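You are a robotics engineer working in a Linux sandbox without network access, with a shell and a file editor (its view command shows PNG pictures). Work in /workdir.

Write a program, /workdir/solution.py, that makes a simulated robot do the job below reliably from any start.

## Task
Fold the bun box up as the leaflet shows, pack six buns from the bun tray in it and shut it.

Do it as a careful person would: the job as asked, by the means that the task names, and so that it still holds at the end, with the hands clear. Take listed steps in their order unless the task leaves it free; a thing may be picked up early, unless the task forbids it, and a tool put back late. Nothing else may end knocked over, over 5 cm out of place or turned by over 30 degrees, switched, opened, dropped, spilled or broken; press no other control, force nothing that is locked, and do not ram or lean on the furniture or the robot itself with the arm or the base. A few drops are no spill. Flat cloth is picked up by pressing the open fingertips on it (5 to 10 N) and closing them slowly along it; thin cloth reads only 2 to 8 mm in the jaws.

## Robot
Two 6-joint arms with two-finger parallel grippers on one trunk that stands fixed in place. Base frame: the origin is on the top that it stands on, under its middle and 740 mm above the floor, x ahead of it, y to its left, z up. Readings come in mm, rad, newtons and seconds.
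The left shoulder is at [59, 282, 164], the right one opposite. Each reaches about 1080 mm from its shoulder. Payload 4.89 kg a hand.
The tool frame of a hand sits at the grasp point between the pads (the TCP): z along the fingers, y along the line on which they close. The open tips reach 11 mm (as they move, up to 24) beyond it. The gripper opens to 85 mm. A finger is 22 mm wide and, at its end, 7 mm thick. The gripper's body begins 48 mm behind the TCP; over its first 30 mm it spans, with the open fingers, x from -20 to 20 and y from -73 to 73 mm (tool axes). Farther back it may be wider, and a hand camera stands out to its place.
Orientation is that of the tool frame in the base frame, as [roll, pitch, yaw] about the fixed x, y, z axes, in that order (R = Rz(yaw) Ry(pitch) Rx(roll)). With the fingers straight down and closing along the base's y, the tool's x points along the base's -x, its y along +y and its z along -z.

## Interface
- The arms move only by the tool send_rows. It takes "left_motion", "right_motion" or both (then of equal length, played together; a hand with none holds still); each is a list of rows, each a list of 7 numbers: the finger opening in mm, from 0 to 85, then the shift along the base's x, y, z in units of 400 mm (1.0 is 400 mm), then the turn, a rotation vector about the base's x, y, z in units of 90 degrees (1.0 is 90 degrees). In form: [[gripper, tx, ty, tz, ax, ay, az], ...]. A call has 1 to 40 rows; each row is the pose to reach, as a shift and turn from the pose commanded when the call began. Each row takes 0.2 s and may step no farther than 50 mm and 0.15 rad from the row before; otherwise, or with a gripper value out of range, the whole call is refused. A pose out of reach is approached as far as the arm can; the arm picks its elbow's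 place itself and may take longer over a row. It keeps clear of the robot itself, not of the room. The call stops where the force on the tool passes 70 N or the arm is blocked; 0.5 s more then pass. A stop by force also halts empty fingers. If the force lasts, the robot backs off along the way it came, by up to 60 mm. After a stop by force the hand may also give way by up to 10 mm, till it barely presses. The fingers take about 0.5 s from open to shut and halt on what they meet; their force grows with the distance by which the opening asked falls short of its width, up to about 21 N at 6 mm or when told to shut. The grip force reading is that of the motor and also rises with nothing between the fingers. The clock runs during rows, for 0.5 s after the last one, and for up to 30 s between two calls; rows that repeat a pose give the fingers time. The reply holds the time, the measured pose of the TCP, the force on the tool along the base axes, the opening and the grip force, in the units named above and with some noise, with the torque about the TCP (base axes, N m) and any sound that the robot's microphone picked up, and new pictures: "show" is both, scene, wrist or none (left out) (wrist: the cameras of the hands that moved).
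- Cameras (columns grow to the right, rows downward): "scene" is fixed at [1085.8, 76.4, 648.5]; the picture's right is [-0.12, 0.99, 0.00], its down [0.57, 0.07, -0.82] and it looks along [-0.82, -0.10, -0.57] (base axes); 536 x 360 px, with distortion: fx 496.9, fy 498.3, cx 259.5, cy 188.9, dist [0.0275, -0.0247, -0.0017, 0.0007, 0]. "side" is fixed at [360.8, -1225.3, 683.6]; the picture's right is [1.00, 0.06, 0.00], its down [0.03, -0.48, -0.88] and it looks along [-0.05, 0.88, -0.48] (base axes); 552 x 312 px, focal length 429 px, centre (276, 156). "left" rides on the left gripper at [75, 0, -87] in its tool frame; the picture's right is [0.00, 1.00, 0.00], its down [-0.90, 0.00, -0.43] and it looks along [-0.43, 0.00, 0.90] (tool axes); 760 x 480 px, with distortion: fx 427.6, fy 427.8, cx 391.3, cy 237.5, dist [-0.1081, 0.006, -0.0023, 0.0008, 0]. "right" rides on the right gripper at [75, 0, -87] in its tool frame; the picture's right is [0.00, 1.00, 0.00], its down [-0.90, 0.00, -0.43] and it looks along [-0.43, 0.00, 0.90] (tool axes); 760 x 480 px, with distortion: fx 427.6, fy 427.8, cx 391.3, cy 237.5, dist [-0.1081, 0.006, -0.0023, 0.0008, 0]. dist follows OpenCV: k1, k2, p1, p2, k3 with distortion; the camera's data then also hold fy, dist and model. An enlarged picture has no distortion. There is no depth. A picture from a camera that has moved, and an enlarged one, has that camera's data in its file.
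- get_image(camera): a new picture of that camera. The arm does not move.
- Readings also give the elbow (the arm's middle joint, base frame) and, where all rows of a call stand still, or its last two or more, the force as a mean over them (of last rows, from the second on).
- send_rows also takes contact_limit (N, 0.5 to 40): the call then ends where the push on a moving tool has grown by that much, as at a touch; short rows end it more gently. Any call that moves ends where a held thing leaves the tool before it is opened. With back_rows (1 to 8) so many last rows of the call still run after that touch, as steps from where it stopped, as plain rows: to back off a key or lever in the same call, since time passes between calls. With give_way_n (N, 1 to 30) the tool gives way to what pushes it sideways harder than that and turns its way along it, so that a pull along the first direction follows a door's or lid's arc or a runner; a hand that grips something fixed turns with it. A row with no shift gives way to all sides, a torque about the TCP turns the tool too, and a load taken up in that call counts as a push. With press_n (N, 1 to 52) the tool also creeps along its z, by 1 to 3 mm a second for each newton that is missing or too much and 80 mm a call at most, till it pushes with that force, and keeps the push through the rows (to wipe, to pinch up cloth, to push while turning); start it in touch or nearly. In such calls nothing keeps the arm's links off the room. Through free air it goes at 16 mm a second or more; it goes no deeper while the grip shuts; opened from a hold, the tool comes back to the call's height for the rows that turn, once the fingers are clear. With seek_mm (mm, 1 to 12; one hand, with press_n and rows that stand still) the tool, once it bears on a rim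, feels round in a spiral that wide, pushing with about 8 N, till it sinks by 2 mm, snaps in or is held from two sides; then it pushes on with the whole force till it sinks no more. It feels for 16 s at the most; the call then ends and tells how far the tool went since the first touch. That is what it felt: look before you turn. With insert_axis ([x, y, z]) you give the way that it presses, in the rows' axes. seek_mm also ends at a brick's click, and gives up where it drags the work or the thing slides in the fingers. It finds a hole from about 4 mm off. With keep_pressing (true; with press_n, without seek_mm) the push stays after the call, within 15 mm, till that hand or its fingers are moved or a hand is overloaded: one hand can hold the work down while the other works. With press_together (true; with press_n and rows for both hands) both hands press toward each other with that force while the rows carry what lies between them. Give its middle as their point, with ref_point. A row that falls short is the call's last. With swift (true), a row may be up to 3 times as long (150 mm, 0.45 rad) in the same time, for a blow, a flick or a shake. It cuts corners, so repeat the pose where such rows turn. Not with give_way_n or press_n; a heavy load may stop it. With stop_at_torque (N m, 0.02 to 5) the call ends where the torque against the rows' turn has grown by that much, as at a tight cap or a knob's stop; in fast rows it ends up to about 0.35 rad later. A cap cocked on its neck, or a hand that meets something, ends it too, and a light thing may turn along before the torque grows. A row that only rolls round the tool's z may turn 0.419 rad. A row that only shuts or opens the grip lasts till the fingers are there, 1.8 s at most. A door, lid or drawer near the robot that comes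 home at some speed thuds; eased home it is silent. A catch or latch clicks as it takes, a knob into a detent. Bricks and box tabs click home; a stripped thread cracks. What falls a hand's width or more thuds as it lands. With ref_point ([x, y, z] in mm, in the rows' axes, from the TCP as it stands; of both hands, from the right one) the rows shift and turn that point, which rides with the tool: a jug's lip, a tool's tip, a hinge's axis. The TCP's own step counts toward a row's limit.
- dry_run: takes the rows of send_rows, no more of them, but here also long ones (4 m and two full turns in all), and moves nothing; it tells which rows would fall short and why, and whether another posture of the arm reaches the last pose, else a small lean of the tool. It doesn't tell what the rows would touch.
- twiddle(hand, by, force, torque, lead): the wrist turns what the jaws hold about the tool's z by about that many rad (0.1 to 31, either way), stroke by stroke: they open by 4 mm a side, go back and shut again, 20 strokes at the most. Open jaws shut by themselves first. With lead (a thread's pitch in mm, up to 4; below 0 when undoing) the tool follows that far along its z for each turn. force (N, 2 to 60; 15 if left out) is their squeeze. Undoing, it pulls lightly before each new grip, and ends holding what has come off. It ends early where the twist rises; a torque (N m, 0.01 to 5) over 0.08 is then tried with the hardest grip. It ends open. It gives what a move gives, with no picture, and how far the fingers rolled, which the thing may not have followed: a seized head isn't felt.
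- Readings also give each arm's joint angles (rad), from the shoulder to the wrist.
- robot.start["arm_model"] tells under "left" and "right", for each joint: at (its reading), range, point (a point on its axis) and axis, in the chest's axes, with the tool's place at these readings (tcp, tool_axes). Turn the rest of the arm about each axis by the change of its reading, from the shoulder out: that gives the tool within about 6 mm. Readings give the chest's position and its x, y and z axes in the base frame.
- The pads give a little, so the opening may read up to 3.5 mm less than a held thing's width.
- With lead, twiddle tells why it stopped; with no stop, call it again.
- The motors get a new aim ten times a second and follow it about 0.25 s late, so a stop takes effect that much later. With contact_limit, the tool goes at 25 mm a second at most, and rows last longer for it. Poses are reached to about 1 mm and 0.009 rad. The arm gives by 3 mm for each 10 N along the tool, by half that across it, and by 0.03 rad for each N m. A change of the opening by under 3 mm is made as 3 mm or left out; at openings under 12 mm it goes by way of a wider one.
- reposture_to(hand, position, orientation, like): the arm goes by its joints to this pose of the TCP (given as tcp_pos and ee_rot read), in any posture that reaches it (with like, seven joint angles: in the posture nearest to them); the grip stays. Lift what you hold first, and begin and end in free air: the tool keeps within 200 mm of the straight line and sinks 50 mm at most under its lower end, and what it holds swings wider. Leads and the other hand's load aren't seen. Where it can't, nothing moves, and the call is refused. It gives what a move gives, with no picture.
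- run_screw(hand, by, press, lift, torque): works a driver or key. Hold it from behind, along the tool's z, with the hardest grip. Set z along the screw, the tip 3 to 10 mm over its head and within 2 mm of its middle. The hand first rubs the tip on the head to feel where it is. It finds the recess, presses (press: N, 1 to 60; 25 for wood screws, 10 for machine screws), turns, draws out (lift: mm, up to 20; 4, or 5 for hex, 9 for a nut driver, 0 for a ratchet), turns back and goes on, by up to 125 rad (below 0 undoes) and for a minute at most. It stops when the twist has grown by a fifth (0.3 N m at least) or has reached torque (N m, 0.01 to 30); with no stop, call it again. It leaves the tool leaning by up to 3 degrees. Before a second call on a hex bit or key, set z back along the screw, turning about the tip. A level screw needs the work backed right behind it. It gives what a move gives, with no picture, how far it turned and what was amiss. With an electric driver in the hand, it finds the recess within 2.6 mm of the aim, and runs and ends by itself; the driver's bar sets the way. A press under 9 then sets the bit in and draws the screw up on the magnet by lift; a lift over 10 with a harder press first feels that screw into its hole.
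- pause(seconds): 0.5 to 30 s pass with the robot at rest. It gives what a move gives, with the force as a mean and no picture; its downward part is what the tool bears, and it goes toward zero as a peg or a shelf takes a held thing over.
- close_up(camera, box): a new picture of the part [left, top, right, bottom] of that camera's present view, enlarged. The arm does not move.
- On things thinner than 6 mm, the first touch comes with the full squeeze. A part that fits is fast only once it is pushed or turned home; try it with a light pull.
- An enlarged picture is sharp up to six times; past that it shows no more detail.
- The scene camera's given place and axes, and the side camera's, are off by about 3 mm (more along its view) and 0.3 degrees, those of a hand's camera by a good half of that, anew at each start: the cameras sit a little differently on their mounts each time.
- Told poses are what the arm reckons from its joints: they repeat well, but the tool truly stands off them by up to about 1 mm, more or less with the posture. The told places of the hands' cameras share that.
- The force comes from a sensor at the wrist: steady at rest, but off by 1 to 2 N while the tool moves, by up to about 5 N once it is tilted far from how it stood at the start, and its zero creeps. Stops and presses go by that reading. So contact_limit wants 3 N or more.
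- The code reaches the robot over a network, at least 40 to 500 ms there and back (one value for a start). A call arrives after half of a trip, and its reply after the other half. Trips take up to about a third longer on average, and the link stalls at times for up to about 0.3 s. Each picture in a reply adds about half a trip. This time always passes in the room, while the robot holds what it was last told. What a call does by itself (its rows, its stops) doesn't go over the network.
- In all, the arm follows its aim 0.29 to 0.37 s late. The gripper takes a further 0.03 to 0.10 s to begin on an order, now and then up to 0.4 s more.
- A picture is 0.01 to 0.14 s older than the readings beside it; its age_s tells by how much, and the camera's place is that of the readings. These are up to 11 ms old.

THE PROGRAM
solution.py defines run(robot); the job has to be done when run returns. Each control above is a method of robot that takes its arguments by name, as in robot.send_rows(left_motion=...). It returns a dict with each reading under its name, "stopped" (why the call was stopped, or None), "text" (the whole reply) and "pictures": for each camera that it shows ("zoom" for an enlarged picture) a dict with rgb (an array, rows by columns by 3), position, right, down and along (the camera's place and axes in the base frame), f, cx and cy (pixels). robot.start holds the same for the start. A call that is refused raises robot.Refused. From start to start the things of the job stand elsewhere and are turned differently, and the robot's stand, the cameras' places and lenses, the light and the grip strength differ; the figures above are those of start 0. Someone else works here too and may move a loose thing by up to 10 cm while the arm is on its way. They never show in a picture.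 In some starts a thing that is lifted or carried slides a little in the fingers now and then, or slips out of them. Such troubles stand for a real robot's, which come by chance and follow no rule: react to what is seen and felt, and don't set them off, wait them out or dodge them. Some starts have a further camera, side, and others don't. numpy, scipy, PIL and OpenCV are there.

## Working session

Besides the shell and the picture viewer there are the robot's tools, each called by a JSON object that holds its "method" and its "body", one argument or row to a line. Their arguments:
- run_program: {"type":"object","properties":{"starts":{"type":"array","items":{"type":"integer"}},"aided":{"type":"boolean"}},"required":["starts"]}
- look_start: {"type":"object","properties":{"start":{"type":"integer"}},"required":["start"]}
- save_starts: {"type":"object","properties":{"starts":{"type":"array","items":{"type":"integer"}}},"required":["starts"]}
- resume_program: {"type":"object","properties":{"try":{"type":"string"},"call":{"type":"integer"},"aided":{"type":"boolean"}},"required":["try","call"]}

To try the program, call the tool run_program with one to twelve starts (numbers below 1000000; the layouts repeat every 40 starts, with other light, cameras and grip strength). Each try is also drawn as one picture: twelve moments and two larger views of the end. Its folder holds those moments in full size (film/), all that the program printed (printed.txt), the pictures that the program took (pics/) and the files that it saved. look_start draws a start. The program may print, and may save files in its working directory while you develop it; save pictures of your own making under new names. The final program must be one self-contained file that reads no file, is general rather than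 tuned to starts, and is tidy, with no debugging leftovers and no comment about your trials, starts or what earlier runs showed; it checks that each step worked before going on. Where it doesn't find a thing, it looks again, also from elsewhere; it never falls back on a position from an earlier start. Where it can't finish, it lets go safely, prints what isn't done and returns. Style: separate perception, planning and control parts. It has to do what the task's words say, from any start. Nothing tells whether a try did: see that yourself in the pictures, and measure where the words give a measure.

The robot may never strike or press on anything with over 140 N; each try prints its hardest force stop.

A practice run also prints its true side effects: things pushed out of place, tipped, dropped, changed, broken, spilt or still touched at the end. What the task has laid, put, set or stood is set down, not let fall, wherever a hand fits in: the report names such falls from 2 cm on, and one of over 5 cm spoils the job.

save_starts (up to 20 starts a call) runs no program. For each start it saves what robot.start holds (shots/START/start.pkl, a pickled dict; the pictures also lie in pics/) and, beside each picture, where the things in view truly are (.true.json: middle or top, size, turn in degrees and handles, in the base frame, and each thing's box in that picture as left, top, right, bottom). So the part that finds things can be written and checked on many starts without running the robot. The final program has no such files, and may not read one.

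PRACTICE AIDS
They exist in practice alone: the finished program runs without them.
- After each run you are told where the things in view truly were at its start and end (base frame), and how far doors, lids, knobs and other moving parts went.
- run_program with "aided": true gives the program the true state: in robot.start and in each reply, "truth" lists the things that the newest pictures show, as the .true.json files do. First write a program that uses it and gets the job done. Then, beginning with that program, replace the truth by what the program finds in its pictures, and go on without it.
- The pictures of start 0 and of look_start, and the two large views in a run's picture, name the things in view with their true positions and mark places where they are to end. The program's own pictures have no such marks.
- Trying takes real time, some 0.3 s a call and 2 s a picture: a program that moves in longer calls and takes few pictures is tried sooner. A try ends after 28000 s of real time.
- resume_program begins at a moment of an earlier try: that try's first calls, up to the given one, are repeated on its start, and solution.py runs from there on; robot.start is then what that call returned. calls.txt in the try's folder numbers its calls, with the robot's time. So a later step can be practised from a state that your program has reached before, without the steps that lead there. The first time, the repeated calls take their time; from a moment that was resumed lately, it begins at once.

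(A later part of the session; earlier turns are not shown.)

{"method": "run_program", "body": {
  "starts": [345,332,344,346,347,351,352,353,354,358,359,328],
  "aided": true
}}

```text
start 345: the program ran to its end; ended at 1019 s after 505 calls; force stops 0; side effects: none; picture: runs/064_start345/film.png
truly, at the start (base frame, mm): bun box middle [183.0, -227.0, 2.0], turned -63.0 degrees; bun middle [285.0, -523.0, 18.0], turned -33.0 degrees; bun box inside top [184.0, -226.0, 3.0], turned -63.0 degrees; bun middle [462.0, -555.0, 18.0], turned -125.0 degrees; bun middle [478.0, -467.0, 18.0], turned 168.0 degrees; bun middle [374.0, -539.0, 18.0], turned 101.0 degrees; bun middle [390.0, -451.0, 18.0], turned 34.0 degrees; bun middle [301.0, -434.0, 18.0], turned -100.0 degrees; bun box leaflet middle [593.0, -2.0, 133.0], turned -52.0 degrees; bun box lid flap middle [437.0, -99.0, 2.0], turned to 0.0 degrees (shut 90.0, open 0.0); bun box lid middle [356.0, -140.0, 2.0], turned to 0.0 degrees (shut 90.0, open 0.0); bun box left lid wing middle [308.0, -37.0, 2.0], turned to 0.0 degrees (shut 90.0, open 0.0); bun box right lid wing middle [410.0, -240.0, 2.0], turned to 0.0 degrees (shut 90.0, open 0.0); bun box back wall middle [272.0, -182.0, 2.0], turned to -0.0 degrees (shut 90.0, open 0.0); bun box left back ear middle [215.0, -71.0, 2.0], turned to 0.0 degrees (shut 90.0, open 0.0); bun box right back ear middle [327.0, -294.0, 2.0], turned to 0.0 degrees (shut 90.0, open 0.0)
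truly, at the end (base frame, mm): bun box middle [204.0, -73.0, 2.0], turned -13.0 degrees; bun middle [155.0, -29.0, 17.0], turned -84.0 degrees; bun box inside top [205.0, -71.0, 3.0], turned -13.0 degrees; bun middle [269.0, -53.0, 17.0], turned 52.0 degrees; bun middle [211.0, -42.0, 17.0], turned 118.0 degrees; bun middle [141.0, -85.0, 17.0], turned -115.0 degrees; bun middle [254.0, -109.0, 17.0], turned -166.0 degrees; bun middle [198.0, -100.0, 17.0], turned -46.0 degrees; bun box leaflet middle [593.0, -2.0, 133.0], turned -52.0 degrees; bun box right lid wing middle [297.0, -90.0, 33.0], turned to 92.1 degrees (shut 90.0, open 0.0); bun box right side middle [301.0, -95.0, 27.0], turned to 90.0 degrees (shut 90.0, open 0.0); bun box right back ear middle [289.0, -20.0, 27.0], turned to 89.5 degrees (shut 90.0, open 0.0); bun box right front ear middle [256.0, -158.0, 27.0], turned to 89.6 degrees (shut 90.0, open 0.0); bun box lid middle [206.0, -66.0, 52.0], turned to 92.9 degrees (shut 90.0, open 0.0); bun box back wall middle [221.0, 0.0, 27.0], turned to 87.5 degrees (shut 90.0, open 0.0); bun box wall top middle [188.0, -142.0, 53.0], turned to 89.9 degrees (shut 90.0, open 0.0)
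truly, parts that move: bun box lid flap turns from 90 (shut) to 0 (open) degrees: 0 at the start, 0 to 104.1 on the way, 86.8 at the end; bun box lid turns from 90 (shut) to 0 (open) degrees: 0 at the start, -0.1 to 92.9 on the way, 92.9 at the end; bun box left lid wing turns from 90 (shut) to 0 (open) degrees: 0 at the start, 0 to 153.6 on the way, 91.4 at the end; bun box right lid wing turns from 90 (shut) to 0 (open) degrees: 0 at the start, 0 to 155.2 on the way, 92.1 at the end; bun box back wall turns from 90 (shut) to 0 (open) degrees: -0 at the start, -0.1 to 90.5 on the way, 87.5 at the end; bun box left back ear turns from 90 (shut) to 0 (open) degrees: 0 at the start, -66.7 to 146.7 on the way, 89.5 at the end; bun box right back ear turns from 90 (shut) to 0 (open) degrees: 0 at the start, -68.9 to 146.9 on the way, 89.5 at the end; bun box left side turns from 90 (shut) to 0 (open) degrees: 0 at the start, 0 to 157.2 on the way, 90.1 at the end

start 332: the program ran to its end; ended at 1205 s after 619 calls; force stops 0; side effects: none; picture: runs/064_start332/film.png
truly, at the start (base frame, mm): bun box middle [109.0, -226.0, 2.0], turned 38.0 degrees; bun middle [260.0, 64.0, 18.0], turned -6.0 degrees; bun box inside top [108.0, -225.0, 3.0], turned 38.0 degrees; bun middle [319.0, 177.0, 18.0], turned 61.0 degrees; bun middle [346.0, 91.0, 18.0], turned 128.0 degrees; bun middle [405.0, 203.0, 18.0], turned -165.0 degrees; bun middle [432.0, 117.0, 18.0], turned -98.0 degrees; bun middle [233.0, 150.0, 18.0], turned -73.0 degrees; spelt name plate middle [753.0, 583.0, 28.0], turned 45.0 degrees; wheat name plate middle [714.0, 622.0, 28.0], turned 45.0 degrees; rye starter jar middle [661.0, 675.0, 49.0], turned 45.0 degrees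; rye name plate middle [824.0, 654.0, 28.0], turned 45.0 degrees; barley name plate middle [785.0, 693.0, 28.0], turned 45.0 degrees; bun box right front ear middle [268.0, -228.0, 2.0], turned to -0.0 degrees (shut 90.0, open 0.0); parts board middle [700.0, 707.0, 10.0], turned 45.0 degrees
truly, at the end (base frame, mm): bun box middle [328.0, -60.0, 2.0], turned -162.0 degrees; bun middle [393.0, -72.0, 17.0], turned 101.0 degrees; bun box inside top [328.0, -62.0, 3.0], turned -162.0 degrees; bun middle [280.0, -112.0, 17.0], turned -71.0 degrees; bun middle [334.0, -94.0, 17.0], turned -79.0 degrees; bun middle [373.0, -17.0, 17.0], turned 107.0 degrees; bun middle [263.0, -54.0, 17.0], turned -117.0 degrees; bun middle [319.0, -34.0, 17.0], turned 138.0 degrees; spelt name plate middle [753.0, 583.0, 28.0], turned 45.0 degrees; bun box left back ear middle [417.0, -106.0, 27.0], turned to 89.4 degrees (shut 90.0, open 0.0); wheat name plate middle [714.0, 622.0, 28.0], turned 45.0 degrees; bun box left lid wing middle [418.0, -35.0, 33.0], turned to 94.0 degrees (shut 90.0, open 0.0); bun box back wall middle [351.0, -132.0, 27.0], turned to 87.5 degrees (shut 90.0, open 0.0); bun box left side middle [422.0, -30.0, 27.0], turned to 89.7 degrees (shut 90.0, open 0.0); rye starter jar middle [661.0, 675.0, 49.0], turned 45.0 degrees; bun box lid middle [330.0, -67.0, 52.0], turned to 92.5 degrees (shut 90.0, open 0.0)
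truly, parts that move: bun box right front ear turns from 90 (shut) to 0 (open) degrees: -0 at the start, -68.2 to 147.9 on the way, 89.6 at the end; bun box right side turns from 90 (shut) to 0 (open) degrees: 0 at the start, 0 to 157.6 on the way, 89.9 at the end; bun box inner wall turns from 90 (shut) to 0 (open) degrees: -0 at the start, -0.1 to 109.1 on the way, 94.6 at the end; bun box wall top turns from 90 (shut) to 0 (open) degrees: -0 at the start, -0 to 97.6 on the way, 84.5 at the end; bun box front wall turns from 90 (shut) to 0 (open) degrees: -0 at the start, -0 to 90.5 on the way, 89.5 at the end; bun box right back ear turns from 90 (shut) to 0 (open) degrees: 0 at the start, -68.2 to 144 on the way, 89.5 at the end; bun box back wall turns from 90 (shut) to 0 (open) degrees: -0 at the start, -0.2 to 90.5 on the way, 87.5 at the end; bun box right lid wing turns from 90 (shut) to 0 (open) degrees: 0 at the start, 0 to 155 on the way, 92.4 at the end

start 344: the program did not end by itself; ended at 95 s after 44 calls; force stops 0; side effects: none; picture: runs/064_start344/film.png
truly, at the start (base frame, mm): bun box middle [85.0, -190.0, 2.0], turned 17.0 degrees; bun middle [259.0, 72.0, 18.0], turned -12.0 degrees; bun box inside top [85.0, -189.0, 3.0], turned 17.0 degrees; bun middle [418.0, 196.0, 18.0], turned -171.0 degrees; bun middle [436.0, 107.0, 18.0], turned -104.0 degrees; bun middle [330.0, 178.0, 18.0], turned 55.0 degrees; bun middle [348.0, 90.0, 18.0], turned 122.0 degrees; bun middle [242.0, 160.0, 18.0], turned -79.0 degrees; spelt name plate middle [753.0, 583.0, 28.0], turned 45.0 degrees; wheat name plate middle [714.0, 622.0, 28.0], turned 45.0 degrees; rye starter jar middle [661.0, 675.0, 49.0], turned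 45.0 degrees; rye name plate middle [824.0, 654.0, 28.0], turned 45.0 degrees; barley name plate middle [785.0, 693.0, 28.0], turned 45.0 degrees
truly, at the end (base frame, mm): bun box middle [85.0, -190.0, 2.0], turned 17.0 degrees; bun middle [259.0, 72.0, 18.0], turned -12.0 degrees; bun box inside top [85.0, -189.0, 3.0], turned 17.0 degrees; bun middle [418.0, 196.0, 18.0], turned -171.0 degrees; bun middle [436.0, 107.0, 18.0], turned -104.0 degrees; bun middle [330.0, 178.0, 18.0], turned 55.0 degrees; bun middle [348.0, 90.0, 18.0], turned 122.0 degrees; bun middle [242.0, 160.0, 18.0], turned -79.0 degrees; bun box right front ear middle [234.0, -249.0, 2.0], turned to -0.0 degrees (shut 90.0, open 0.0)
truly, parts that move: bun box right front ear turns from 90 (shut) to 0 (open) degrees: -0 at the start, -0 to -0 on the way, -0 at the end; bun box back wall turns from 90 (shut) to 0 (open) degrees: -0 at the start, -0 to -0 on the way, -0 at the end; bun box lid turns from 90 (shut) to 0 (open) degrees: 0 at the start, 0 to 0 on the way, 0 at the end; bun box left lid wing turns from 90 (shut) to 0 (open) degrees: 0 at the start, 0 to 0 on the way, 0 at the end; bun box left back ear turns from 90 (shut) to 0 (open) degrees: 0 at the start, 0 to 0 on the way, 0 at the end; bun box lid flap turns from 90 (shut) to 0 (open) degrees: 0 at the start, 0 to 0 on the way, 0 at the end; bun box left side turns from 90 (shut) to 0 (open) degrees: 0 at the start, 0 to 0 on the way, 0 at the end; bun box right lid wing turns from 90 (shut) to 0 (open) degrees: 0 at the start, 0 to 0 on the way, 0 at the end

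start 346: the program ran to its end; ended at 1188 s after 566 calls; force stops 0; side effects: none; picture: runs/064_start346/film.png
truly, at the start (base frame, mm): bun box middle [160.0, -134.0, 2.0], turned 54.0 degrees; bun middle [300.0, 32.0, 18.0], turned -43.0 degrees; bun box inside top [159.0, -133.0, 3.0], turned 54.0 degrees; bun middle [362.0, 97.0, 18.0], turned 91.0 degrees; bun middle [427.0, 36.0, 18.0], turned 158.0 degrees; bun middle [489.0, 101.0, 18.0], turned -68.0 degrees; bun middle [365.0, -30.0, 18.0], turned 24.0 degrees; bun middle [424.0, 163.0, 18.0], turned -135.0 degrees; bun tray middle [395.0, 66.0, 6.0], turned -43.0 degrees; bun box right front ear middle [314.0, -92.0, 2.0], turned to -0.0 degrees (shut 90.0, open 0.0); bun box inner wall middle [287.0, -227.0, 2.0], turned to -0.0 degrees (shut 90.0, open 0.0); bun box wall top middle [264.0, -210.0, 2.0], turned to -0.0 degrees (shut 90.0, open 0.0)
truly, at the end (base frame, mm): bun box middle [-261.0, -250.0, 2.0], turned -57.0 degrees; bun middle [-269.0, -184.0, 17.0], turned -69.0 degrees; bun box inside top [-259.0, -249.0, 3.0], turned -57.0 degrees; bun middle [-202.0, -280.0, 17.0], turned -61.0 degrees; bun middle [-233.0, -233.0, 17.0], turned 6.0 degrees; bun middle [-317.0, -218.0, 17.0], turned 70.0 degrees; bun middle [-250.0, -313.0, 17.0], turned 124.0 degrees; bun middle [-284.0, -265.0, 17.0], turned -154.0 degrees; bun tray middle [395.0, 66.0, 6.0], turned -43.0 degrees
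truly, parts that move: bun box right front ear turns from 90 (shut) to 0 (open) degrees: -0 at the start, -68.8 to 143.4 on the way, 89.6 at the end; bun box inner wall turns from 90 (shut) to 0 (open) degrees: -0 at the start, -0 to 109 on the way, 93.5 at the end; bun box wall top turns from 90 (shut) to 0 (open) degrees: -0 at the start, -0 to 97.1 on the way, 85.6 at the end; bun box right side turns from 90 (shut) to 0 (open) degrees: 0 at the start, 0 to 157.8 on the way, 90.1 at the end; bun box front wall turns from 90 (shut) to 0 (open) degrees: -0 at the start, -0 to 90.4 on the way, 89.5 at the end; bun box back wall turns from 90 (shut) to 0 (open) degrees: -0 at the start, -0.1 to 90.5 on the way, 88.2 at the end; bun box left side turns from 90 (shut) to 0 (open) degrees: 0 at the start, 0 to 159.3 on the way, 89.4 at the end; bun box left back ear turns from 90 (shut) to 0 (open) degrees: 0 at the start, -73.3 to 140.9 on the way, 89.5 at the end

start 347: the program ran to its end; ended at 1354 s after 735 calls; force stops 0; side effects: none; picture: runs/064_start347/film.png
truly, at the start (base frame, mm): bun box middle [159.0, -58.0, 2.0], turned 34.0 degrees; bun middle [367.0, 136.0, 18.0], turned 21.0 degrees; bun box inside top [158.0, -57.0, 3.0], turned 34.0 degrees; bun middle [415.0, 254.0, 18.0], turned -46.0 degrees; bun middle [497.0, 290.0, 18.0], turned -180.0 degrees; bun middle [533.0, 207.0, 18.0], turned 113.0 degrees; bun middle [332.0, 219.0, 18.0], turned 88.0 degrees; bun middle [450.0, 172.0, 18.0], turned -113.0 degrees; bun tray middle [432.0, 213.0, 6.0], turned 113.0 degrees; bun box right front ear middle [318.0, -71.0, 2.0], turned to -0.0 degrees (shut 90.0, open 0.0); bun box right side middle [262.0, 12.0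, 2.0], turned to 0.0 degrees (shut 90.0, open 0.0); bun box inner wall middle [248.0, -188.0, 2.0], turned to -0.0 degrees (shut 90.0, open 0.0); bun box right back ear middle [206.0, 94.0, 2.0], turned to 0.0 degrees (shut 90.0, open 0.0); bun box wall top middle [232.0, -165.0, 2.0], turned to -0.0 degrees (shut 90.0, open 0.0); bun box front wall middle [215.0, -141.0, 2.0], turned to -0.0 degrees (shut 90.0, open 0.0)
truly, at the end (base frame, mm): bun box middle [314.0, -31.0, 2.0], turned -155.0 degrees; bun middle [380.0, -38.0, 17.0], turned -77.0 degrees; bun middle [276.0, -85.0, 17.0], turned -89.0 degrees; bun middle [328.0, -60.0, 17.0], turned 154.0 degrees; bun middle [358.0, 17.0, 17.0], turned -6.0 degrees; bun middle [252.0, -32.0, 17.0], turned -179.0 degrees; bun middle [303.0, -9.0, 17.0], turned -126.0 degrees; bun box left lid wing middle [401.0, 4.0, 32.0], turned to 91.1 degrees (shut 90.0, open 0.0); bun box left side middle [404.0, 10.0, 27.0], turned to 89.4 degrees (shut 90.0, open 0.0); bun box left back ear middle [408.0, -66.0, 27.0], turned to 89.4 degrees (shut 90.0, open 0.0); bun box lid middle [317.0, -38.0, 52.0], turned to 93.1 degrees (shut 90.0, open 0.0); bun box left front ear middle [348.0, 62.0, 27.0], turned to 89.6 degrees (shut 90.0, open 0.0); bun box back wall middle [345.0, -100.0, 27.0], turned to 87.5 degrees (shut 90.0, open 0.0); bun box wall top middle [284.0, 33.0, 53.0], turned to 83.2 degrees (shut 90.0, open 0.0); bun box lid flap middle [288.0, 26.0, 30.0], turned to 86.6 degrees (shut 90.0, open 0.0); bun tray middle [432.0, 213.0, 6.0], turned 113.0 degrees
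truly, parts that move: bun box right front ear turns from 90 (shut) to 0 (open) degrees: -0 at the start, -67.6 to 142.7 on the way, 89.6 at the end; bun box right side turns from 90 (shut) to 0 (open) degrees: 0 at the start, 0 to 157.5 on the way, 89.7 at the end; bun box inner wall turns from 90 (shut) to 0 (open) degrees: -0 at the start, -0 to 108.9 on the way, 95.9 at the end; bun box right back ear turns from 90 (shut) to 0 (open) degrees: 0 at the start, -67.6 to 146.4 on the way, 89.4 at the end; bun box wall top turns from 90 (shut) to 0 (open) degrees: -0 at the start, -0 to 97.8 on the way, 83.2 at the end; bun box front wall turns from 90 (shut) to 0 (open) degrees: -0 at the start, -0 to 90.5 on the way, 89.5 at the end; bun box back wall turns from 90 (shut) to 0 (open) degrees: -0 at the start, -0.2 to 90.5 on the way, 87.5 at the end; bun box right lid wing turns from 90 (shut) to 0 (open) degrees: 0 at the start, 0 to 154.6 on the way, 87.9 at the end

start 351: the program ran to its end; ended at 1177 s after 607 calls; force stops 0; side effects: none; picture: runs/064_start351/film.png
truly, at the start (base frame, mm): bun box middle [178.0, -215.0, 2.0], turned 44.0 degrees; bun middle [357.0, 11.0, 18.0], turned 74.0 degrees; bun box inside top [177.0, -214.0, 3.0], turned 44.0 degrees; bun middle [312.0, 207.0, 18.0], turned -127.0 degrees; bun middle [291.0, 120.0, 18.0], turned 7.0 degrees; bun middle [400.0, 186.0, 18.0], turned 166.0 degrees; bun middle [378.0, 98.0, 18.0], turned -60.0 degrees; bun middle [270.0, 32.0, 18.0], turned 141.0 degrees; spelt name plate middle [753.0, 583.0, 28.0], turned 45.0 degrees; wheat name plate middle [714.0, 622.0, 28.0], turned 45.0 degrees; bun box right front ear middle [337.0, -202.0, 2.0], turned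 to -0.0 degrees (shut 90.0, open 0.0); rye starter jar middle [661.0, 675.0, 49.0], turned 45.0 degrees; bun tray middle [335.0, 109.0, 6.0], turned 166.0 degrees; bun box inner wall middle [286.0, -329.0, 2.0], turned to -0.0 degrees (shut 90.0, open 0.0)
truly, at the end (base frame, mm): bun box middle [231.0, -164.0, 2.0], turned -101.0 degrees; bun middle [271.0, -114.0, 17.0], turned -176.0 degrees; bun box inside top [232.0, -165.0, 3.0], turned -101.0 degrees; bun middle [249.0, -231.0, 17.0], turned 132.0 degrees; bun middle [261.0, -171.0, 17.0], turned -71.0 degrees; bun middle [216.0, -104.0, 17.0], turned -3.0 degrees; bun middle [192.0, -218.0, 17.0], turned 156.0 degrees; bun middle [205.0, -159.0, 17.0], turned -167.0 degrees; spelt name plate middle [753.0, 583.0, 28.0], turned 45.0 degrees; wheat name plate middle [714.0, 622.0, 28.0], turned 45.0 degrees; bun box back wall middle [305.0, -178.0, 27.0], turned to 87.6 degrees (shut 90.0, open 0.0); bun box right back ear middle [287.0, -247.0, 27.0], turned to 89.4 degrees (shut 90.0, open 0.0); rye starter jar middle [661.0, 675.0, 49.0], turned 45.0 degrees; bun box left back ear middle [313.0, -108.0, 27.0], turned to 89.5 degrees (shut 90.0, open 0.0); bun tray middle [335.0, 109.0, 6.0], turned 166.0 degrees; bun box lid middle [238.0, -166.0, 51.0], turned to 93.9 degrees (shut 90.0, open 0.0)
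truly, parts that move: bun box right front ear turns from 90 (shut) to 0 (open) degrees: -0 at the start, -65.4 to 144.6 on the way, 89.6 at the end; bun box inner wall turns from 90 (shut) to 0 (open) degrees: -0 at the start, -0 to 109 on the way, 92.2 at the end; bun box right side turns from 90 (shut) to 0 (open) degrees: 0 at the start, 0 to 156.8 on the way, 89.6 at the end; bun box wall top turns from 90 (shut) to 0 (open) degrees: -0 at the start, -0 to 97.3 on the way, 87 at the end; bun box front wall turns from 90 (shut) to 0 (open) degrees: -0 at the start, -0 to 90.5 on the way, 89.4 at the end; bun box left side turns from 90 (shut) to 0 (open) degrees: 0 at the start, 0 to 157.5 on the way, 90 at the end; bun box left front ear turns from 90 (shut) to 0 (open) degrees: -0 at the start, -67.6 to 147.1 on the way, 89.6 at the end; bun box back wall turns from 90 (shut) to 0 (open) degrees: -0 at the start, -0.4 to 90.5 on the way, 87.6 at the end

start 352: the program ran to its end; ended at 1135 s after 583 calls; force stops 0; side effects: none; picture: runs/064_start352/film.png
truly, at the start (base frame, mm): bun box middle [133.0, -208.0, 2.0], turned 82.0 degrees; bun middle [267.0, 111.0, 18.0], turned 31.0 degrees; bun box inside top [131.0, -208.0, 3.0], turned 82.0 degrees; bun middle [355.0, 127.0, 18.0], turned -36.0 degrees; bun middle [282.0, 23.0, 18.0], turned 165.0 degrees; bun middle [340.0, 215.0, 18.0], turned -170.0 degrees; bun middle [371.0, 38.0, 18.0], turned 98.0 degrees; bun middle [252.0, 200.0, 18.0], turned -103.0 degrees; spelt name plate middle [718.0, 619.0, 28.0], turned 45.0 degrees; wheat name plate middle [679.0, 657.0, 28.0], turned 45.0 degrees
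truly, at the end (base frame, mm): bun box middle [139.0, -99.0, 2.0], turned -118.0 degrees; bun middle [192.0, -64.0, 17.0], turned -72.0 degrees; bun box inside top [140.0, -100.0, 3.0], turned -118.0 degrees; bun middle [140.0, -166.0, 17.0], turned 19.0 degrees; bun middle [167.0, -116.0, 17.0], turned 132.0 degrees; bun middle [141.0, -38.0, 17.0], turned -3.0 degrees; bun middle [89.0, -139.0, 17.0], turned -117.0 degrees; bun middle [116.0, -89.0, 17.0], turned -168.0 degrees; spelt name plate middle [718.0, 619.0, 28.0], turned 45.0 degrees
truly, parts that move: bun box inner wall turns from 90 (shut) to 0 (open) degrees: -0 at the start, -0 to 109.1 on the way, 93.2 at the end; bun box wall top turns from 90 (shut) to 0 (open) degrees: -0 at the start, -0 to 97.9 on the way, 86 at the end; bun box right front ear turns from 90 (shut) to 0 (open) degrees: -0 at the start, -64.2 to 150.6 on the way, 89.6 at the end; bun box front wall turns from 90 (shut) to 0 (open) degrees: -0 at the start, -0 to 90.5 on the way, 89.5 at the end; bun box right side turns from 90 (shut) to 0 (open) degrees: 0 at the start, 0 to 156.4 on the way, 90.4 at the end; bun box right back ear turns from 90 (shut) to 0 (open) degrees: 0 at the start, -64.2 to 144.3 on the way, 89.5 at the end; bun box back wall turns from 90 (shut) to 0 (open) degrees: -0 at the start, -0.5 to 90.5 on the way, 87.6 at the end; bun box left side turns from 90 (shut) to 0 (open) degrees: 0 at the start, 0 to 157.6 on the way, 90 at the end

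start 353: the program ran to its end; ended at 1344 s after 526 calls; force stops 0; side effects: none; picture: runs/064_start353/film.png
truly, at the start (base frame, mm): bun box middle [131.0, -138.0, 2.0], turned 26.0 degrees; bun middle [339.0, 128.0, 18.0], turned 76.0 degrees; bun box inside top [130.0, -137.0, 3.0], turned 26.0 degrees; bun middle [264.0, 79.0, 18.0], turned -58.0 degrees; bun middle [415.0, 176.0, 18.0], turned -150.0 degrees; bun middle [464.0, 100.0, 18.0], turned -83.0 degrees; bun middle [388.0, 52.0, 18.0], turned 143.0 degrees; bun middle [312.0, 4.0, 18.0], turned 9.0 degrees; spelt name plate middle [718.0, 619.0, 28.0], turned 45.0 degrees; wheat name plate middle [679.0, 657.0, 28.0], turned 45.0 degrees; rye starter jar middle [626.0, 711.0, 49.0], turned 45.0 degrees; bun box right front ear middle [286.0, -175.0, 2.0], turned to -0.0 degrees (shut 90.0, open 0.0); rye name plate middle [789.0, 689.0, 28.0], turned 45.0 degrees; bun tray middle [364.0, 90.0, 6.0], turned -58.0 degrees; barley name plate middle [750.0, 728.0, 28.0], turned 45.0 degrees; bun box right side middle [243.0, -85.0, 2.0], turned to 0.0 degrees (shut 90.0, open 0.0)
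truly, at the end (base frame, mm): bun box middle [136.0, -161.0, 2.0], turned -104.0 degrees; bun middle [181.0, -115.0, 17.0], turned -47.0 degrees; bun box inside top [138.0, -162.0, 3.0], turned -104.0 degrees; bun middle [154.0, -227.0, 17.0], turned -74.0 degrees; bun middle [169.0, -170.0, 17.0], turned 114.0 degrees; bun middle [127.0, -100.0, 17.0], turned 32.0 degrees; bun middle [97.0, -214.0, 17.0], turned -127.0 degrees; bun middle [111.0, -158.0, 17.0], turned 151.0 degrees; spelt name plate middle [718.0, 619.0, 28.0], turned 45.0 degrees; wheat name plate middle [679.0, 657.0, 28.0], turned 45.0 degrees; rye starter jar middle [626.0, 711.0, 49.0], turned 45.0 degrees; bun tray middle [364.0, 90.0, 6.0], turned -58.0 degrees; bun box left back ear middle [222.0, -110.0, 27.0], turned to 89.5 degrees (shut 90.0, open 0.0); bun box back wall middle [209.0, -180.0, 27.0], turned to 87.5 degrees (shut 90.0, open 0.0)
truly, parts that move: bun box right front ear turns from 90 (shut) to 0 (open) degrees: -0 at the start, -68 to 149 on the way, 89.6 at the end; bun box right side turns from 90 (shut) to 0 (open) degrees: 0 at the start, 0 to 157.6 on the way, 90 at the end; bun box right back ear turns from 90 (shut) to 0 (open) degrees: 0 at the start, -67.9 to 143.5 on the way, 89.5 at the end; bun box wall top turns from 90 (shut) to 0 (open) degrees: -0 at the start, -0 to 97.4 on the way, 88.1 at the end; bun box front wall turns from 90 (shut) to 0 (open) degrees: -0 at the start, -0 to 90.5 on the way, 89.4 at the end; bun box inner wall turns from 90 (shut) to 0 (open) degrees: -0 at the start, -0 to 109 on the way, 91.1 at the end; bun box left side turns from 90 (shut) to 0 (open) degrees: 0 at the start, 0 to 156.9 on the way, 90.5 at the end; bun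 box left front ear turns from 90 (shut) to 0 (open) degrees: -0 at the start, -65.9 to 149.5 on the way, 89.6 at the end

start 354: the program ran to its end; ended at 1324 s after 721 calls; force stops 0; side effects: bun was dropped, not set down; bun was let fall 6 cm into its place; picture: runs/064_start354/film.png
truly, at the start (base frame, mm): bun box middle [126.0, -254.0, 2.0], turned 45.0 degrees; bun middle [301.0, -52.0, 18.0], turned 37.0 degrees; bun box inside top [125.0, -253.0, 3.0], turned 45.0 degrees; bun middle [385.0, 131.0, 18.0], turned -164.0 degrees; bun middle [441.0, 60.0, 18.0], turned 129.0 degrees; bun middle [315.0, 74.0, 18.0], turned -30.0 degrees; bun middle [244.0, 18.0, 18.0], turned 104.0 degrees; bun middle [371.0, 4.0, 18.0], turned -97.0 degrees; bun tray middle [343.0, 39.0, 6.0], turned 129.0 degrees; bun box right front ear middle [285.0, -236.0, 2.0], turned to -0.0 degrees (shut 90.0, open 0.0); bun box inner wall middle [237.0, -365.0, 2.0], turned to -0.0 degrees (shut 90.0, open 0.0); bun box wall top middle [217.0, -345.0, 2.0], turned to -0.0 degrees (shut 90.0, open 0.0); bun box front wall middle [197.0, -324.0, 2.0], turned to -0.0 degrees (shut 90.0, open 0.0)
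truly, at the end (base frame, mm): bun box middle [-223.0, -209.0, 2.0], turned 105.0 degrees; bun middle [-236.0, -272.0, 17.0], turned 105.0 degrees; bun box inside top [-224.0, -209.0, 3.0], turned 105.0 degrees; bun middle [-266.0, -160.0, 17.0], turned 127.0 degrees; bun middle [-251.0, -217.0, 17.0], turned 45.0 degrees; bun middle [-184.0, -259.0, 17.0], turned -8.0 degrees; bun middle [-214.0, -147.0, 17.0], turned -89.0 degrees; bun middle [192.0, -219.0, 14.0], turned -174.0 degrees; bun tray middle [343.0, 39.0, 6.0], turned 129.0 degrees
truly, parts that move: bun box right front ear turns from 90 (shut) to 0 (open) degrees: -0 at the start, -64.8 to 147.7 on the way, 89.6 at the end; bun box inner wall turns from 90 (shut) to 0 (open) degrees: -0 at the start, -0 to 109.4 on the way, 93.3 at the end; bun box wall top turns from 90 (shut) to 0 (open) degrees: -0 at the start, -0 to 97.2 on the way, 85.9 at the end; bun box front wall turns from 90 (shut) to 0 (open) degrees: -0 at the start, -0 to 90.5 on the way, 89.5 at the end; bun box right side turns from 90 (shut) to 0 (open) degrees: 0 at the start, 0 to 156.6 on the way, 90 at the end; bun box right back ear turns from 90 (shut) to 0 (open) degrees: 0 at the start, -64.7 to 145.8 on the way, 86.6 at the end; bun box right lid wing turns from 90 (shut) to 0 (open) degrees: 0 at the start, 0 to 155.4 on the way, 92.6 at the end; bun box back wall turns from 90 (shut) to 0 (open) degrees: -0 at the start, -0.2 to 44.9 on the way, 42.7 at the end

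start 358: the program ran to its end; ended at 1085 s after 571 calls; force stops 0; side effects: none; picture: runs/064_start358/film.png
truly, at the start (base frame, mm): bun box middle [157.0, -137.0, 2.0], turned 68.0 degrees; bun middle [400.0, 98.0, 18.0], turned 89.0 degrees; bun box inside top [156.0, -136.0, 3.0], turned 68.0 degrees; bun middle [517.0, 148.0, 18.0], turned 156.0 degrees; bun middle [350.0, 215.0, 18.0], turned -112.0 degrees; bun middle [434.0, 181.0, 18.0], turned 22.0 degrees; bun middle [484.0, 64.0, 18.0], turned -137.0 degrees; bun middle [317.0, 132.0, 18.0], turned -45.0 degrees; spelt name plate middle [789.0, 619.0, 28.0], turned 45.0 degrees; wheat name plate middle [750.0, 657.0, 28.0], turned 45.0 degrees; rye starter jar middle [697.0, 710.0, 49.0], turned 45.0 degrees; bun box right front ear middle [297.0, -59.0, 2.0], turned to -0.0 degrees (shut 90.0, open 0.0); wheat starter jar middle [629.0, 778.0, 49.0], turned 45.0 degrees; bun tray middle [417.0, 140.0, 6.0], turned -112.0 degrees; bun box inner wall middle [303.0, -196.0, 2.0], turned to -0.0 degrees (shut 90.0, open 0.0); parts board middle [736.0, 742.0, 10.0], turned 45.0 degrees
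truly, at the end (base frame, mm): bun box middle [332.0, -100.0, 2.0], turned 73.0 degrees; bun middle [284.0, -145.0, 17.0], turned 86.0 degrees; bun box inside top [330.0, -100.0, 3.0], turned 73.0 degrees; bun middle [319.0, -35.0, 17.0], turned 175.0 degrees; bun middle [302.0, -89.0, 17.0], turned -77.0 degrees; bun middle [339.0, -162.0, 17.0], turned -41.0 degrees; bun middle [374.0, -52.0, 17.0], turned 106.0 degrees; bun middle [357.0, -107.0, 17.0], turned -160.0 degrees; bun box wall top middle [400.0, -121.0, 53.0], turned to 82.8 degrees (shut 90.0, open 0.0); bun box right front ear middle [420.0, -54.0, 27.0], turned to 89.6 degrees (shut 90.0, open 0.0); bun box front wall middle [403.0, -122.0, 27.0], turned to 89.5 degrees (shut 90.0, open 0.0); bun box lid flap middle [392.0, -119.0, 32.0], turned to 87.3 degrees (shut 90.0, open 0.0); bun box inner wall middle [396.0, -120.0, 28.0], turned to 96.3 degrees (shut 90.0, open 0.0); bun box lid middle [325.0, -98.0, 53.0], turned to 92.4 degrees (shut 90.0, open 0.0); bun box left front ear middle [379.0, -188.0, 27.0], turned to 89.6 degrees (shut 90.0, open 0.0); bun box right lid wing middle [356.0, -9.0, 33.0], turned to 92.1 degrees (shut 90.0, open 0.0)
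truly, parts that move: bun box right front ear turns from 90 (shut) to 0 (open) degrees: -0 at the start, -69.5 to 143 on the way, 89.6 at the end; bun box inner wall turns from 90 (shut) to 0 (open) degrees: -0 at the start, -0 to 109.2 on the way, 96.3 at the end; bun box wall top turns from 90 (shut) to 0 (open) degrees: -0 at the start, -0 to 97.1 on the way, 82.8 at the end; bun box front wall turns from 90 (shut) to 0 (open) degrees: -0 at the start, -0 to 90.3 on the way, 89.5 at the end; bun box right side turns from 90 (shut) to 0 (open) degrees: 0 at the start, 0 to 158 on the way, 89.9 at the end; bun box back wall turns from 90 (shut) to 0 (open) degrees: -0 at the start, -0.4 to 90.5 on the way, 87.5 at the end; bun box left side turns from 90 (shut) to 0 (open) degrees: 0 at the start, 0 to 157.7 on the way, 90 at the end; bun box right back ear turns from 90 (shut) to 0 (open) degrees: 0 at the start, -69.4 to 146 on the way, 89.5 at the end

start 359: the program ran to its end; ended at 1026 s after 522 calls; force stops 0; side effects: none; picture: runs/064_start359/film.png
truly, at the start (base frame, mm): bun box middle [207.0, -158.0, 2.0], turned 45.0 degrees; bun middle [458.0, 71.0, 18.0], turned 75.0 degrees; bun box inside top [206.0, -157.0, 3.0], turned 45.0 degrees; bun middle [393.0, 181.0, 18.0], turned -84.0 degrees; bun middle [283.0, 117.0, 18.0], turned -17.0 degrees; bun middle [371.0, 94.0, 18.0], turned -151.0 degrees; bun middle [306.0, 204.0, 18.0], turned 50.0 degrees; bun middle [480.0, 158.0, 18.0], turned 142.0 degrees; bun box right front ear middle [366.0, -141.0, 2.0], turned to -0.0 degrees (shut 90.0, open 0.0); bun tray middle [382.0, 137.0, 6.0], turned 75.0 degrees; bun box right side middle [295.0, -70.0, 2.0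], turned to 0.0 degrees (shut 90.0, open 0.0); bun box inner wall middle [318.0, -269.0, 2.0], turned to -0.0 degrees (shut 90.0, open 0.0); bun box wall top middle [298.0, -249.0, 2.0], turned to -0.0 degrees (shut 90.0, open 0.0); bun box front wall middle [277.0, -229.0, 2.0], turned to -0.0 degrees (shut 90.0, open 0.0)
truly, at the end (base frame, mm): bun box middle [292.0, -97.0, 2.0], turned 57.0 degrees; bun middle [234.0, -128.0, 17.0], turned -93.0 degrees; bun box inside top [291.0, -96.0, 3.0], turned 57.0 degrees; bun middle [296.0, -33.0, 17.0], turned -92.0 degrees; bun middle [266.0, -79.0, 17.0], turned 62.0 degrees; bun box right front ear middle [389.0, -77.0, 27.0], turned to 89.6 degrees (shut 90.0, open 0.0); bun box wall top middle [352.0, -136.0, 53.0], turned to 85.1 degrees (shut 90.0, open 0.0); bun box front wall middle [354.0, -138.0, 27.0], turned to 89.5 degrees (shut 90.0, open 0.0); bun box inner wall middle [348.0, -134.0, 28.0], turned to 94.1 degrees (shut 90.0, open 0.0); bun box lid flap middle [345.0, -131.0, 30.0], turned to 86.6 degrees (shut 90.0, open 0.0); bun box right lid wing middle [339.0, -16.0, 32.0], turned to 92.0 degrees (shut 90.0, open 0.0); bun box right side middle [346.0, -14.0, 27.0], turned to 89.9 degrees (shut 90.0, open 0.0); bun box lid middle [286.0, -94.0, 52.0], turned to 93.2 degrees (shut 90.0, open 0.0); bun tray middle [382.0, 137.0, 6.0], turned 75.0 degrees; bun box right back ear middle [271.0, 0.0, 27.0], turned to 89.5 degrees (shut 90.0, open 0.0); bun box left lid wing middle [238.0, -174.0, 32.0], turned to 92.3 degrees (shut 90.0, open 0.0)
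truly, parts that move: bun box right front ear turns from 90 (shut) to 0 (open) degrees: -0 at the start, -68.2 to 142.5 on the way, 89.6 at the end; bun box right side turns from 90 (shut) to 0 (open) degrees: 0 at the start, 0 to 157.7 on the way, 89.9 at the end; bun box inner wall turns from 90 (shut) to 0 (open) degrees: -0 at the start, -0 to 107.9 on the way, 94.1 at the end; bun box wall top turns from 90 (shut) to 0 (open) degrees: -0 at the start, -0 to 97.8 on the way, 85.1 at the end; bun box front wall turns from 90 (shut) to 0 (open) degrees: -0 at the start, -0 to 90.5 on the way, 89.5 at the end; bun box right back ear turns from 90 (shut) to 0 (open) degrees: 0 at the start, -68.2 to 147.7 on the way, 89.5 at the end; bun box right lid wing turns from 90 (shut) to 0 (open) degrees: 0 at the start, 0 to 154.5 on the way, 92 at the end; bun box back wall turns from 90 (shut) to 0 (open) degrees: -0 at the start, -0.6 to 90.5 on the way, 87.6 at the end

start 328: the program ran to its end; ended at 931 s after 491 calls; force stops 0; side effects: none; picture: runs/064_start328/film.png
truly, at the start (base frame, mm): bun box middle [376.0, -179.0, 2.0], turned 110.0 degrees; bun middle [258.0, 122.0, 18.0], turned -146.0 degrees; bun box inside top [375.0, -179.0, 3.0], turned 110.0 degrees; bun middle [347.0, 106.0, 18.0], turned 80.0 degrees; bun middle [186.0, 227.0, 18.0], turned 55.0 degrees; bun middle [363.0, 195.0, 18.0], turned 147.0 degrees; bun middle [170.0, 139.0, 18.0], turned -12.0 degrees; bun middle [274.0, 211.0, 18.0], turned -79.0 degrees; bun box inner wall middle [523.0, -124.0, 2.0], turned to -0.0 degrees (shut 90.0, open 0.0); bun box wall top middle [497.0, -134.0, 2.0], turned to -0.0 degrees (shut 90.0, open 0.0);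 bun box front wall middle [470.0, -144.0, 2.0], turned to -0.0 degrees (shut 90.0, open 0.0); bun box right front ear middle [426.0, -27.0, 2.0], turned to -0.0 degrees (shut 90.0, open 0.0); bun box left front ear middle [513.0, -261.0, 2.0], turned to -0.0 degrees (shut 90.0, open 0.0); bun box right side middle [333.0, -62.0, 2.0], turned to 0.0 degrees (shut 90.0, open 0.0); bun box left side middle [420.0, -296.0, 2.0], turned to 0.0 degrees (shut 90.0, open 0.0); bun box back wall middle [283.0, -214.0, 2.0], turned to -0.0 degrees (shut 90.0, open 0.0)
truly, at the end (base frame, mm): bun box middle [427.0, -105.0, 2.0], turned 95.0 degrees; bun middle [402.0, -164.0, 17.0], turned 26.0 degrees; bun box inside top [425.0, -105.0, 3.0], turned 95.0 degrees; bun middle [390.0, -49.0, 17.0], turned 9.0 degrees; bun middle [395.0, -106.0, 17.0], turned 152.0 degrees; bun middle [458.0, -162.0, 17.0], turned -87.0 degrees; bun middle [447.0, -45.0, 17.0], turned -7.0 degrees; bun middle [453.0, -101.0, 17.0], turned 14.0 degrees; bun box wall top middle [498.0, -99.0, 53.0], turned to 85.6 degrees (shut 90.0, open 0.0); bun box front wall middle [501.0, -98.0, 27.0], turned to 89.5 degrees (shut 90.0, open 0.0); bun box inner wall middle [494.0, -99.0, 28.0], turned to 93.5 degrees (shut 90.0, open 0.0); bun box lid flap middle [490.0, -99.0, 29.0], turned to 86.3 degrees (shut 90.0, open 0.0); bun box right front ear middle [492.0, -29.0, 27.0], turned to 89.6 degrees (shut 90.0, open 0.0); bun box lid middle [420.0, -105.0, 51.0], turned to 93.5 degrees (shut 90.0, open 0.0); bun box left front ear middle [503.0, -168.0, 27.0], turned to 89.6 degrees (shut 90.0, open 0.0); bun box right lid wing middle [415.0, -11.0, 32.0], turned to 91.9 degrees (shut 90.0, open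 0.0)
truly, parts that move: bun box inner wall turns from 90 (shut) to 0 (open) degrees: -0 at the start, -0 to 109 on the way, 93.5 at the end; bun box wall top turns from 90 (shut) to 0 (open) degrees: -0 at the start, -0 to 98 on the way, 85.6 at the end; bun box front wall turns from 90 (shut) to 0 (open) degrees: -0 at the start, -0 to 90.5 on the way, 89.5 at the end; bun box right front ear turns from 90 (shut) to 0 (open) degrees: -0 at the start, -66.3 to 147.4 on the way, 89.6 at the end; bun box left front ear turns from 90 (shut) to 0 (open) degrees: -0 at the start, -68.3 to 145.3 on the way, 89.6 at the end; bun box right side turns from 90 (shut) to 0 (open) degrees: 0 at the start, 0 to 157.1 on the way, 90.4 at the end; bun box left side turns from 90 (shut) to 0 (open) degrees: 0 at the start, 0 to 157.7 on the way, 90.3 at the end; bun box back wall turns from 90 (shut) to 0 (open) degrees: -0 at the start, -0.3 to 90.5 on the way, 87.6 at the end
```

```bash
cd /workdir; cat tmp/mock_all.txt | cut -c1-20,150-400 | awk '{print}' | grep -v "\[\]" ; wc -l tmp/mock_all.txt; grep -o "[0-9]*s cpu" tmp/mock_all.txt | sort -n | tail -5; ./sum 064 | cut -c1-260
```

```text
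1 P L130 P >l(35,-2610,-108) frR >r(-40,-210,-93) flR lwiL >r(-65,-260,-58) rwiR >r(160,-210,-98) baL buL buL buL buL buL P [Trying again: there is no room for the next step.] P [Trying again: there is no room for the next step.] P FAIL there is no room for the next step
6 P lwR rwL lfeL rbe
9 P L105 P >r(134,-1,-231,36) lwiR >l(234,-256,76) flR >l(9,-206,76) baR >r(-166,-181,51) buR buR buR buR buR buR >r(-266,-206,-64) liR L105 | 287 calls 942s sim, 111s cpu ['<lambda>/grip:r:296,-5', 'slide_leaflet/slide_edge:r:282,-5', 'leave/lift:l:-9,46', 'hover_over/t
10 P rwL >r(68,-151,2) baR buL buL buL buL buL >l(193,-101,-117) buR liR | 244 calls 819s sim, 71s cpu ['hover_over/travel:l:-4,11']
12 P L80 P rwL >l(59126,88) buL buL buL buL buL buR >l(259,-126,83) liL L80 | 261 calls 849s sim, 136s cpu ['lower/lower:r:84,-7']
14 P L80 P rwL >l(17L >l(3,-210,78) baR >r(-222,-235,103) buR buR buR buR buR buR >r(-272,-235,-62) liR L80 | 280 calls 943s sim, 413s cpu ['leave/lift:l:-11,35', 'hover_over/travel:r:-3,18']
19 P L80 P rwL >l(60wiR >l(385,-133,87) baR >l(310,-158,72) buL buL buL buL buL buL >l(260,-183,47) liR L80 | 270 calls 858s sim, 87s cpu ['lower/lower:r:81,-12']
22 P lwR rwL lbeR lf
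30 P rwL >r(181,-109buR buR buR buR buR buR >l(331,-84,63) liL | 235 calls 738s sim, 58s cpu ['hover_over/travel:l:-4,40']
34 P L80 P rwL >l(51(-24,-229,-75) lwiL >r(-149,-279,75) baR >r(-224,-254,75) buR buR buR buR buR buR >r(-249,-229,-60) liR L80 | 284 calls 952s sim, 91s cpu ['leave/lift:l:-5,42']
39 tmp/mock_all.txt
115s cpu
136s cpu
338s cpu
413s cpu
497s cpu
== start328 [491|931|1691] END lwR rwL lfeR rbeL rfeL >l lbeR frL rwiL lwiR >l flR baR@279 buLx2@304 [jaws did not get bun.]@333 buLx4@350 buR@416 >l liR@455
== start332 [619|1205|2063] END LEAF@21 rwL >l lwR >l rfeR >l rbeL >l lfeL >l lbeR frL rwiL [DRY left hand would fall short: row 17, 18, 19 (row 17: arm would meet other arm; short by]@278 lwiR >l flR baR@362 >l buLx2@398 [a finger came down on something.]@419
== start344 [44|94|237] LEAFLET [-204 LEAF@21
== start345 [505|1019|1797] END lwL >l rwR rbeR lbeR >l rfeR >l lfeR frR rwiL lwiL [left wing has not stayed.]@264 lwiL flL >l baL@332 buL@355 buRx5@375 liR@466
== start346 [566|1188|2112] END >l rwL >l lwR rfeL lfeL >l lbeR >l rbeR >r frL flR rwiR >l lwiR >l baR@370 >r buRx6@408 >r liR@530
== start347 [735|1354|2190] END rwL >l lwR rfeL >l rbeL lbeR >l lfeR frL rwiL lwiR >l flR >l baR@316 >l buR@352 [box does not look as it should.]@370 >l buRx3@406 [bun has been moved.]@447 buRx4@461 liL@537 [lid has not stayed shut.]@570 liL@574 [lid has not s
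== start351 [607|1177|2149] END rwL >r lwR >r rfeR >r rbeR >r lfeR >r lbeR >r frR >r lwiR >r flR rwiL >rx2 baL@409 >r buRx6@445 >r liR@567
== start352 [583|1135|2084] END rwL >r lwR >r rfeR >r lbeR >r rbeR >r lfeR frL flR >l rwiR >rx2 lwiR >r baL@405 >r buRx6@441 liR@545
== start353 [526|1344|2226] END rwL lwR rbeL rfeR >r lbeR >l lfeR >l frR flL >r rwiR >r lwiL >r baR@347 buLx6@372 liR@490
== start354 [721|1324|2505] END LEAF@21 rwL >l lwR >l lbeR rfeL >l rbeL >l lfeR >l frR flL >r lwiL rwiR >r baR@372 >r buRx6@408 [jaws did not get bun.]@504 buR@524 [right hand: stopped in row 11 (right hand): held thing left tool; commanded pose is now me]@543
== start358 [571|1085|1918] END LEAF@19 rwL >l lwR lfeR rfeL rbeR >l lbeL frL >l flR >l rwiL lwiR >l baR@352 >l buLx6@386 >l liL@504 LEAF@544
== start359 [522|1026|1871] END rwL >l lwR rfeR rbeL >r lbeR >r lfeL frR lwiR rwiL >l flR >l baR@331 >l buRx6@365 >l liR@486
```

```bash
cd /workdir && ls runs/064_start344; tail -15 runs/064_start344/log.txt | cut -c1-300; cat runs/064_start344/printed.txt; tail -3 runs/064_start344/calls.txt; grep "^24 " tmp/mock_all.txt
```

```text
calls.txt
film
film.png
log.txt
look001.pkl
look002.pkl
look003.pkl
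look004.pkl
look005.pkl
look006.pkl
look007.pkl
look008.pkl
pics
printed.txt
solution.py
[21|59|187]    reach_for_leaflet/travel r 1 [-346.1  396.3  348.9] F [1.5, 0.4, 0.6] O [0.7, 0.4, 0.8] g 66.1 0.1  
[21|59|187] LGRIP right 35 [-208.8  133.9  264.1] [ 57.4 -15.6 -80.4] 43.125 [-117.1  105.9   38.4] [-219.    25.2   38.4]
[23|63|191]    slide_leaflet/slide_edge r 17 [-347.2  396.2  264. ] F [1.5, 0.7, 1.0] O [0.7, 0.2, 0.5] g 66.1 0.1  
[24|65|193]    slide_edge/grip r 3 [-346.6  396.4  265.3] F [3.4, 0.6, 5.1] O [0.6, 0.5, 0.8] g 10.8 44.3  
[25|70|197]    slide_leaflet/slide_edge r 18 [-467.6  349.4  266.5] F [3.4, 2.4, 6.0] O [0.9, 0.4, 0.4] g 10.8 44.1  
[26|72|199]    slide_edge/grip r 3 [-467.1  348.4  267. ] F [2.1, 0.7, 1.0] O [0.6, 0.2, 0.3] g 66.1 0.0  right hand out of reach, approached as far as the arm can: row 1 (row 1: the arm can't take that pose from this posture; short by 0.0 mm and 0.07 rad)
[27|74|201]    slide_leaflet/slide_edge r 5 [-469.   350.   348.9] F [1.8, 0.5, -0.2] O [0.7, 0.2, 0.3] g 66.1 0.1  
[29|76|205]    go_to_rest/travel l 3 [749.2 348.2 309.2] F [0.7, 0.3, 0.8] O [1.5, 0.5, -0.3] g 85.1 0.0  
[31|82|211]    go_to_rest/travel r 26 [ 174.8 -126.7  299.8] F [-0.2, 0.2, 1.1] O [0.9, 0.2, 0.6] g 85.1 0.1  
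[33|86|215]    go_to_rest/travel r 17 [ 514.5 -254.7  290. ] F [0.1, -0.3, 0.4] O [1.0, 0.0, 0.7] g 85.1 0.1  
[36|88|220]    find_leaflet/glances l 5 [644.3 340.  334.1] F [1.2, -0.4, -0.2] O [-0.1, 0.1, 0.1] g 85.1 0.0  
[37|90|221]    find_leaflet/glances r 4 [ 426.5 -195.8  297.2] F [-1.3, -0.4, -0.7] O [1.1, -0.4, -0.2] g 85.1 0.0  
[40|92|225]    find_leaflet/glances l 5 [544.5 331.  422.6] F [0.0, 0.3, -0.1] O [-1.1, -0.7, -0.8] g 85.1 0.1  
[41|94|227]    find_leaflet/glances r 5 [ 345.  -139.3  385.1] F [-2.1, -0.8, -2.9] O [0.4, 0.9, 0.1] g 85.1 0.2  
[44|94|237] LEAFLET [-204.8   21.1   40.9] 0.5 5.7s
42 94.5 s get_image
43 94.7 s get_image
44 95.1 s get_image
24 P L130 P rwL lwR rbeL lbeR rfeL >l(-90,-190,-43) lfeR frR flL >r(10,-215,-68) lwiL rwiR >l(85,-190,-78) baL >l(135,-190,-78) buL buL buL buL buL >l(210,-115,-88) buR liL L130 | 246 calls 809s sim, 78s cpu []
```

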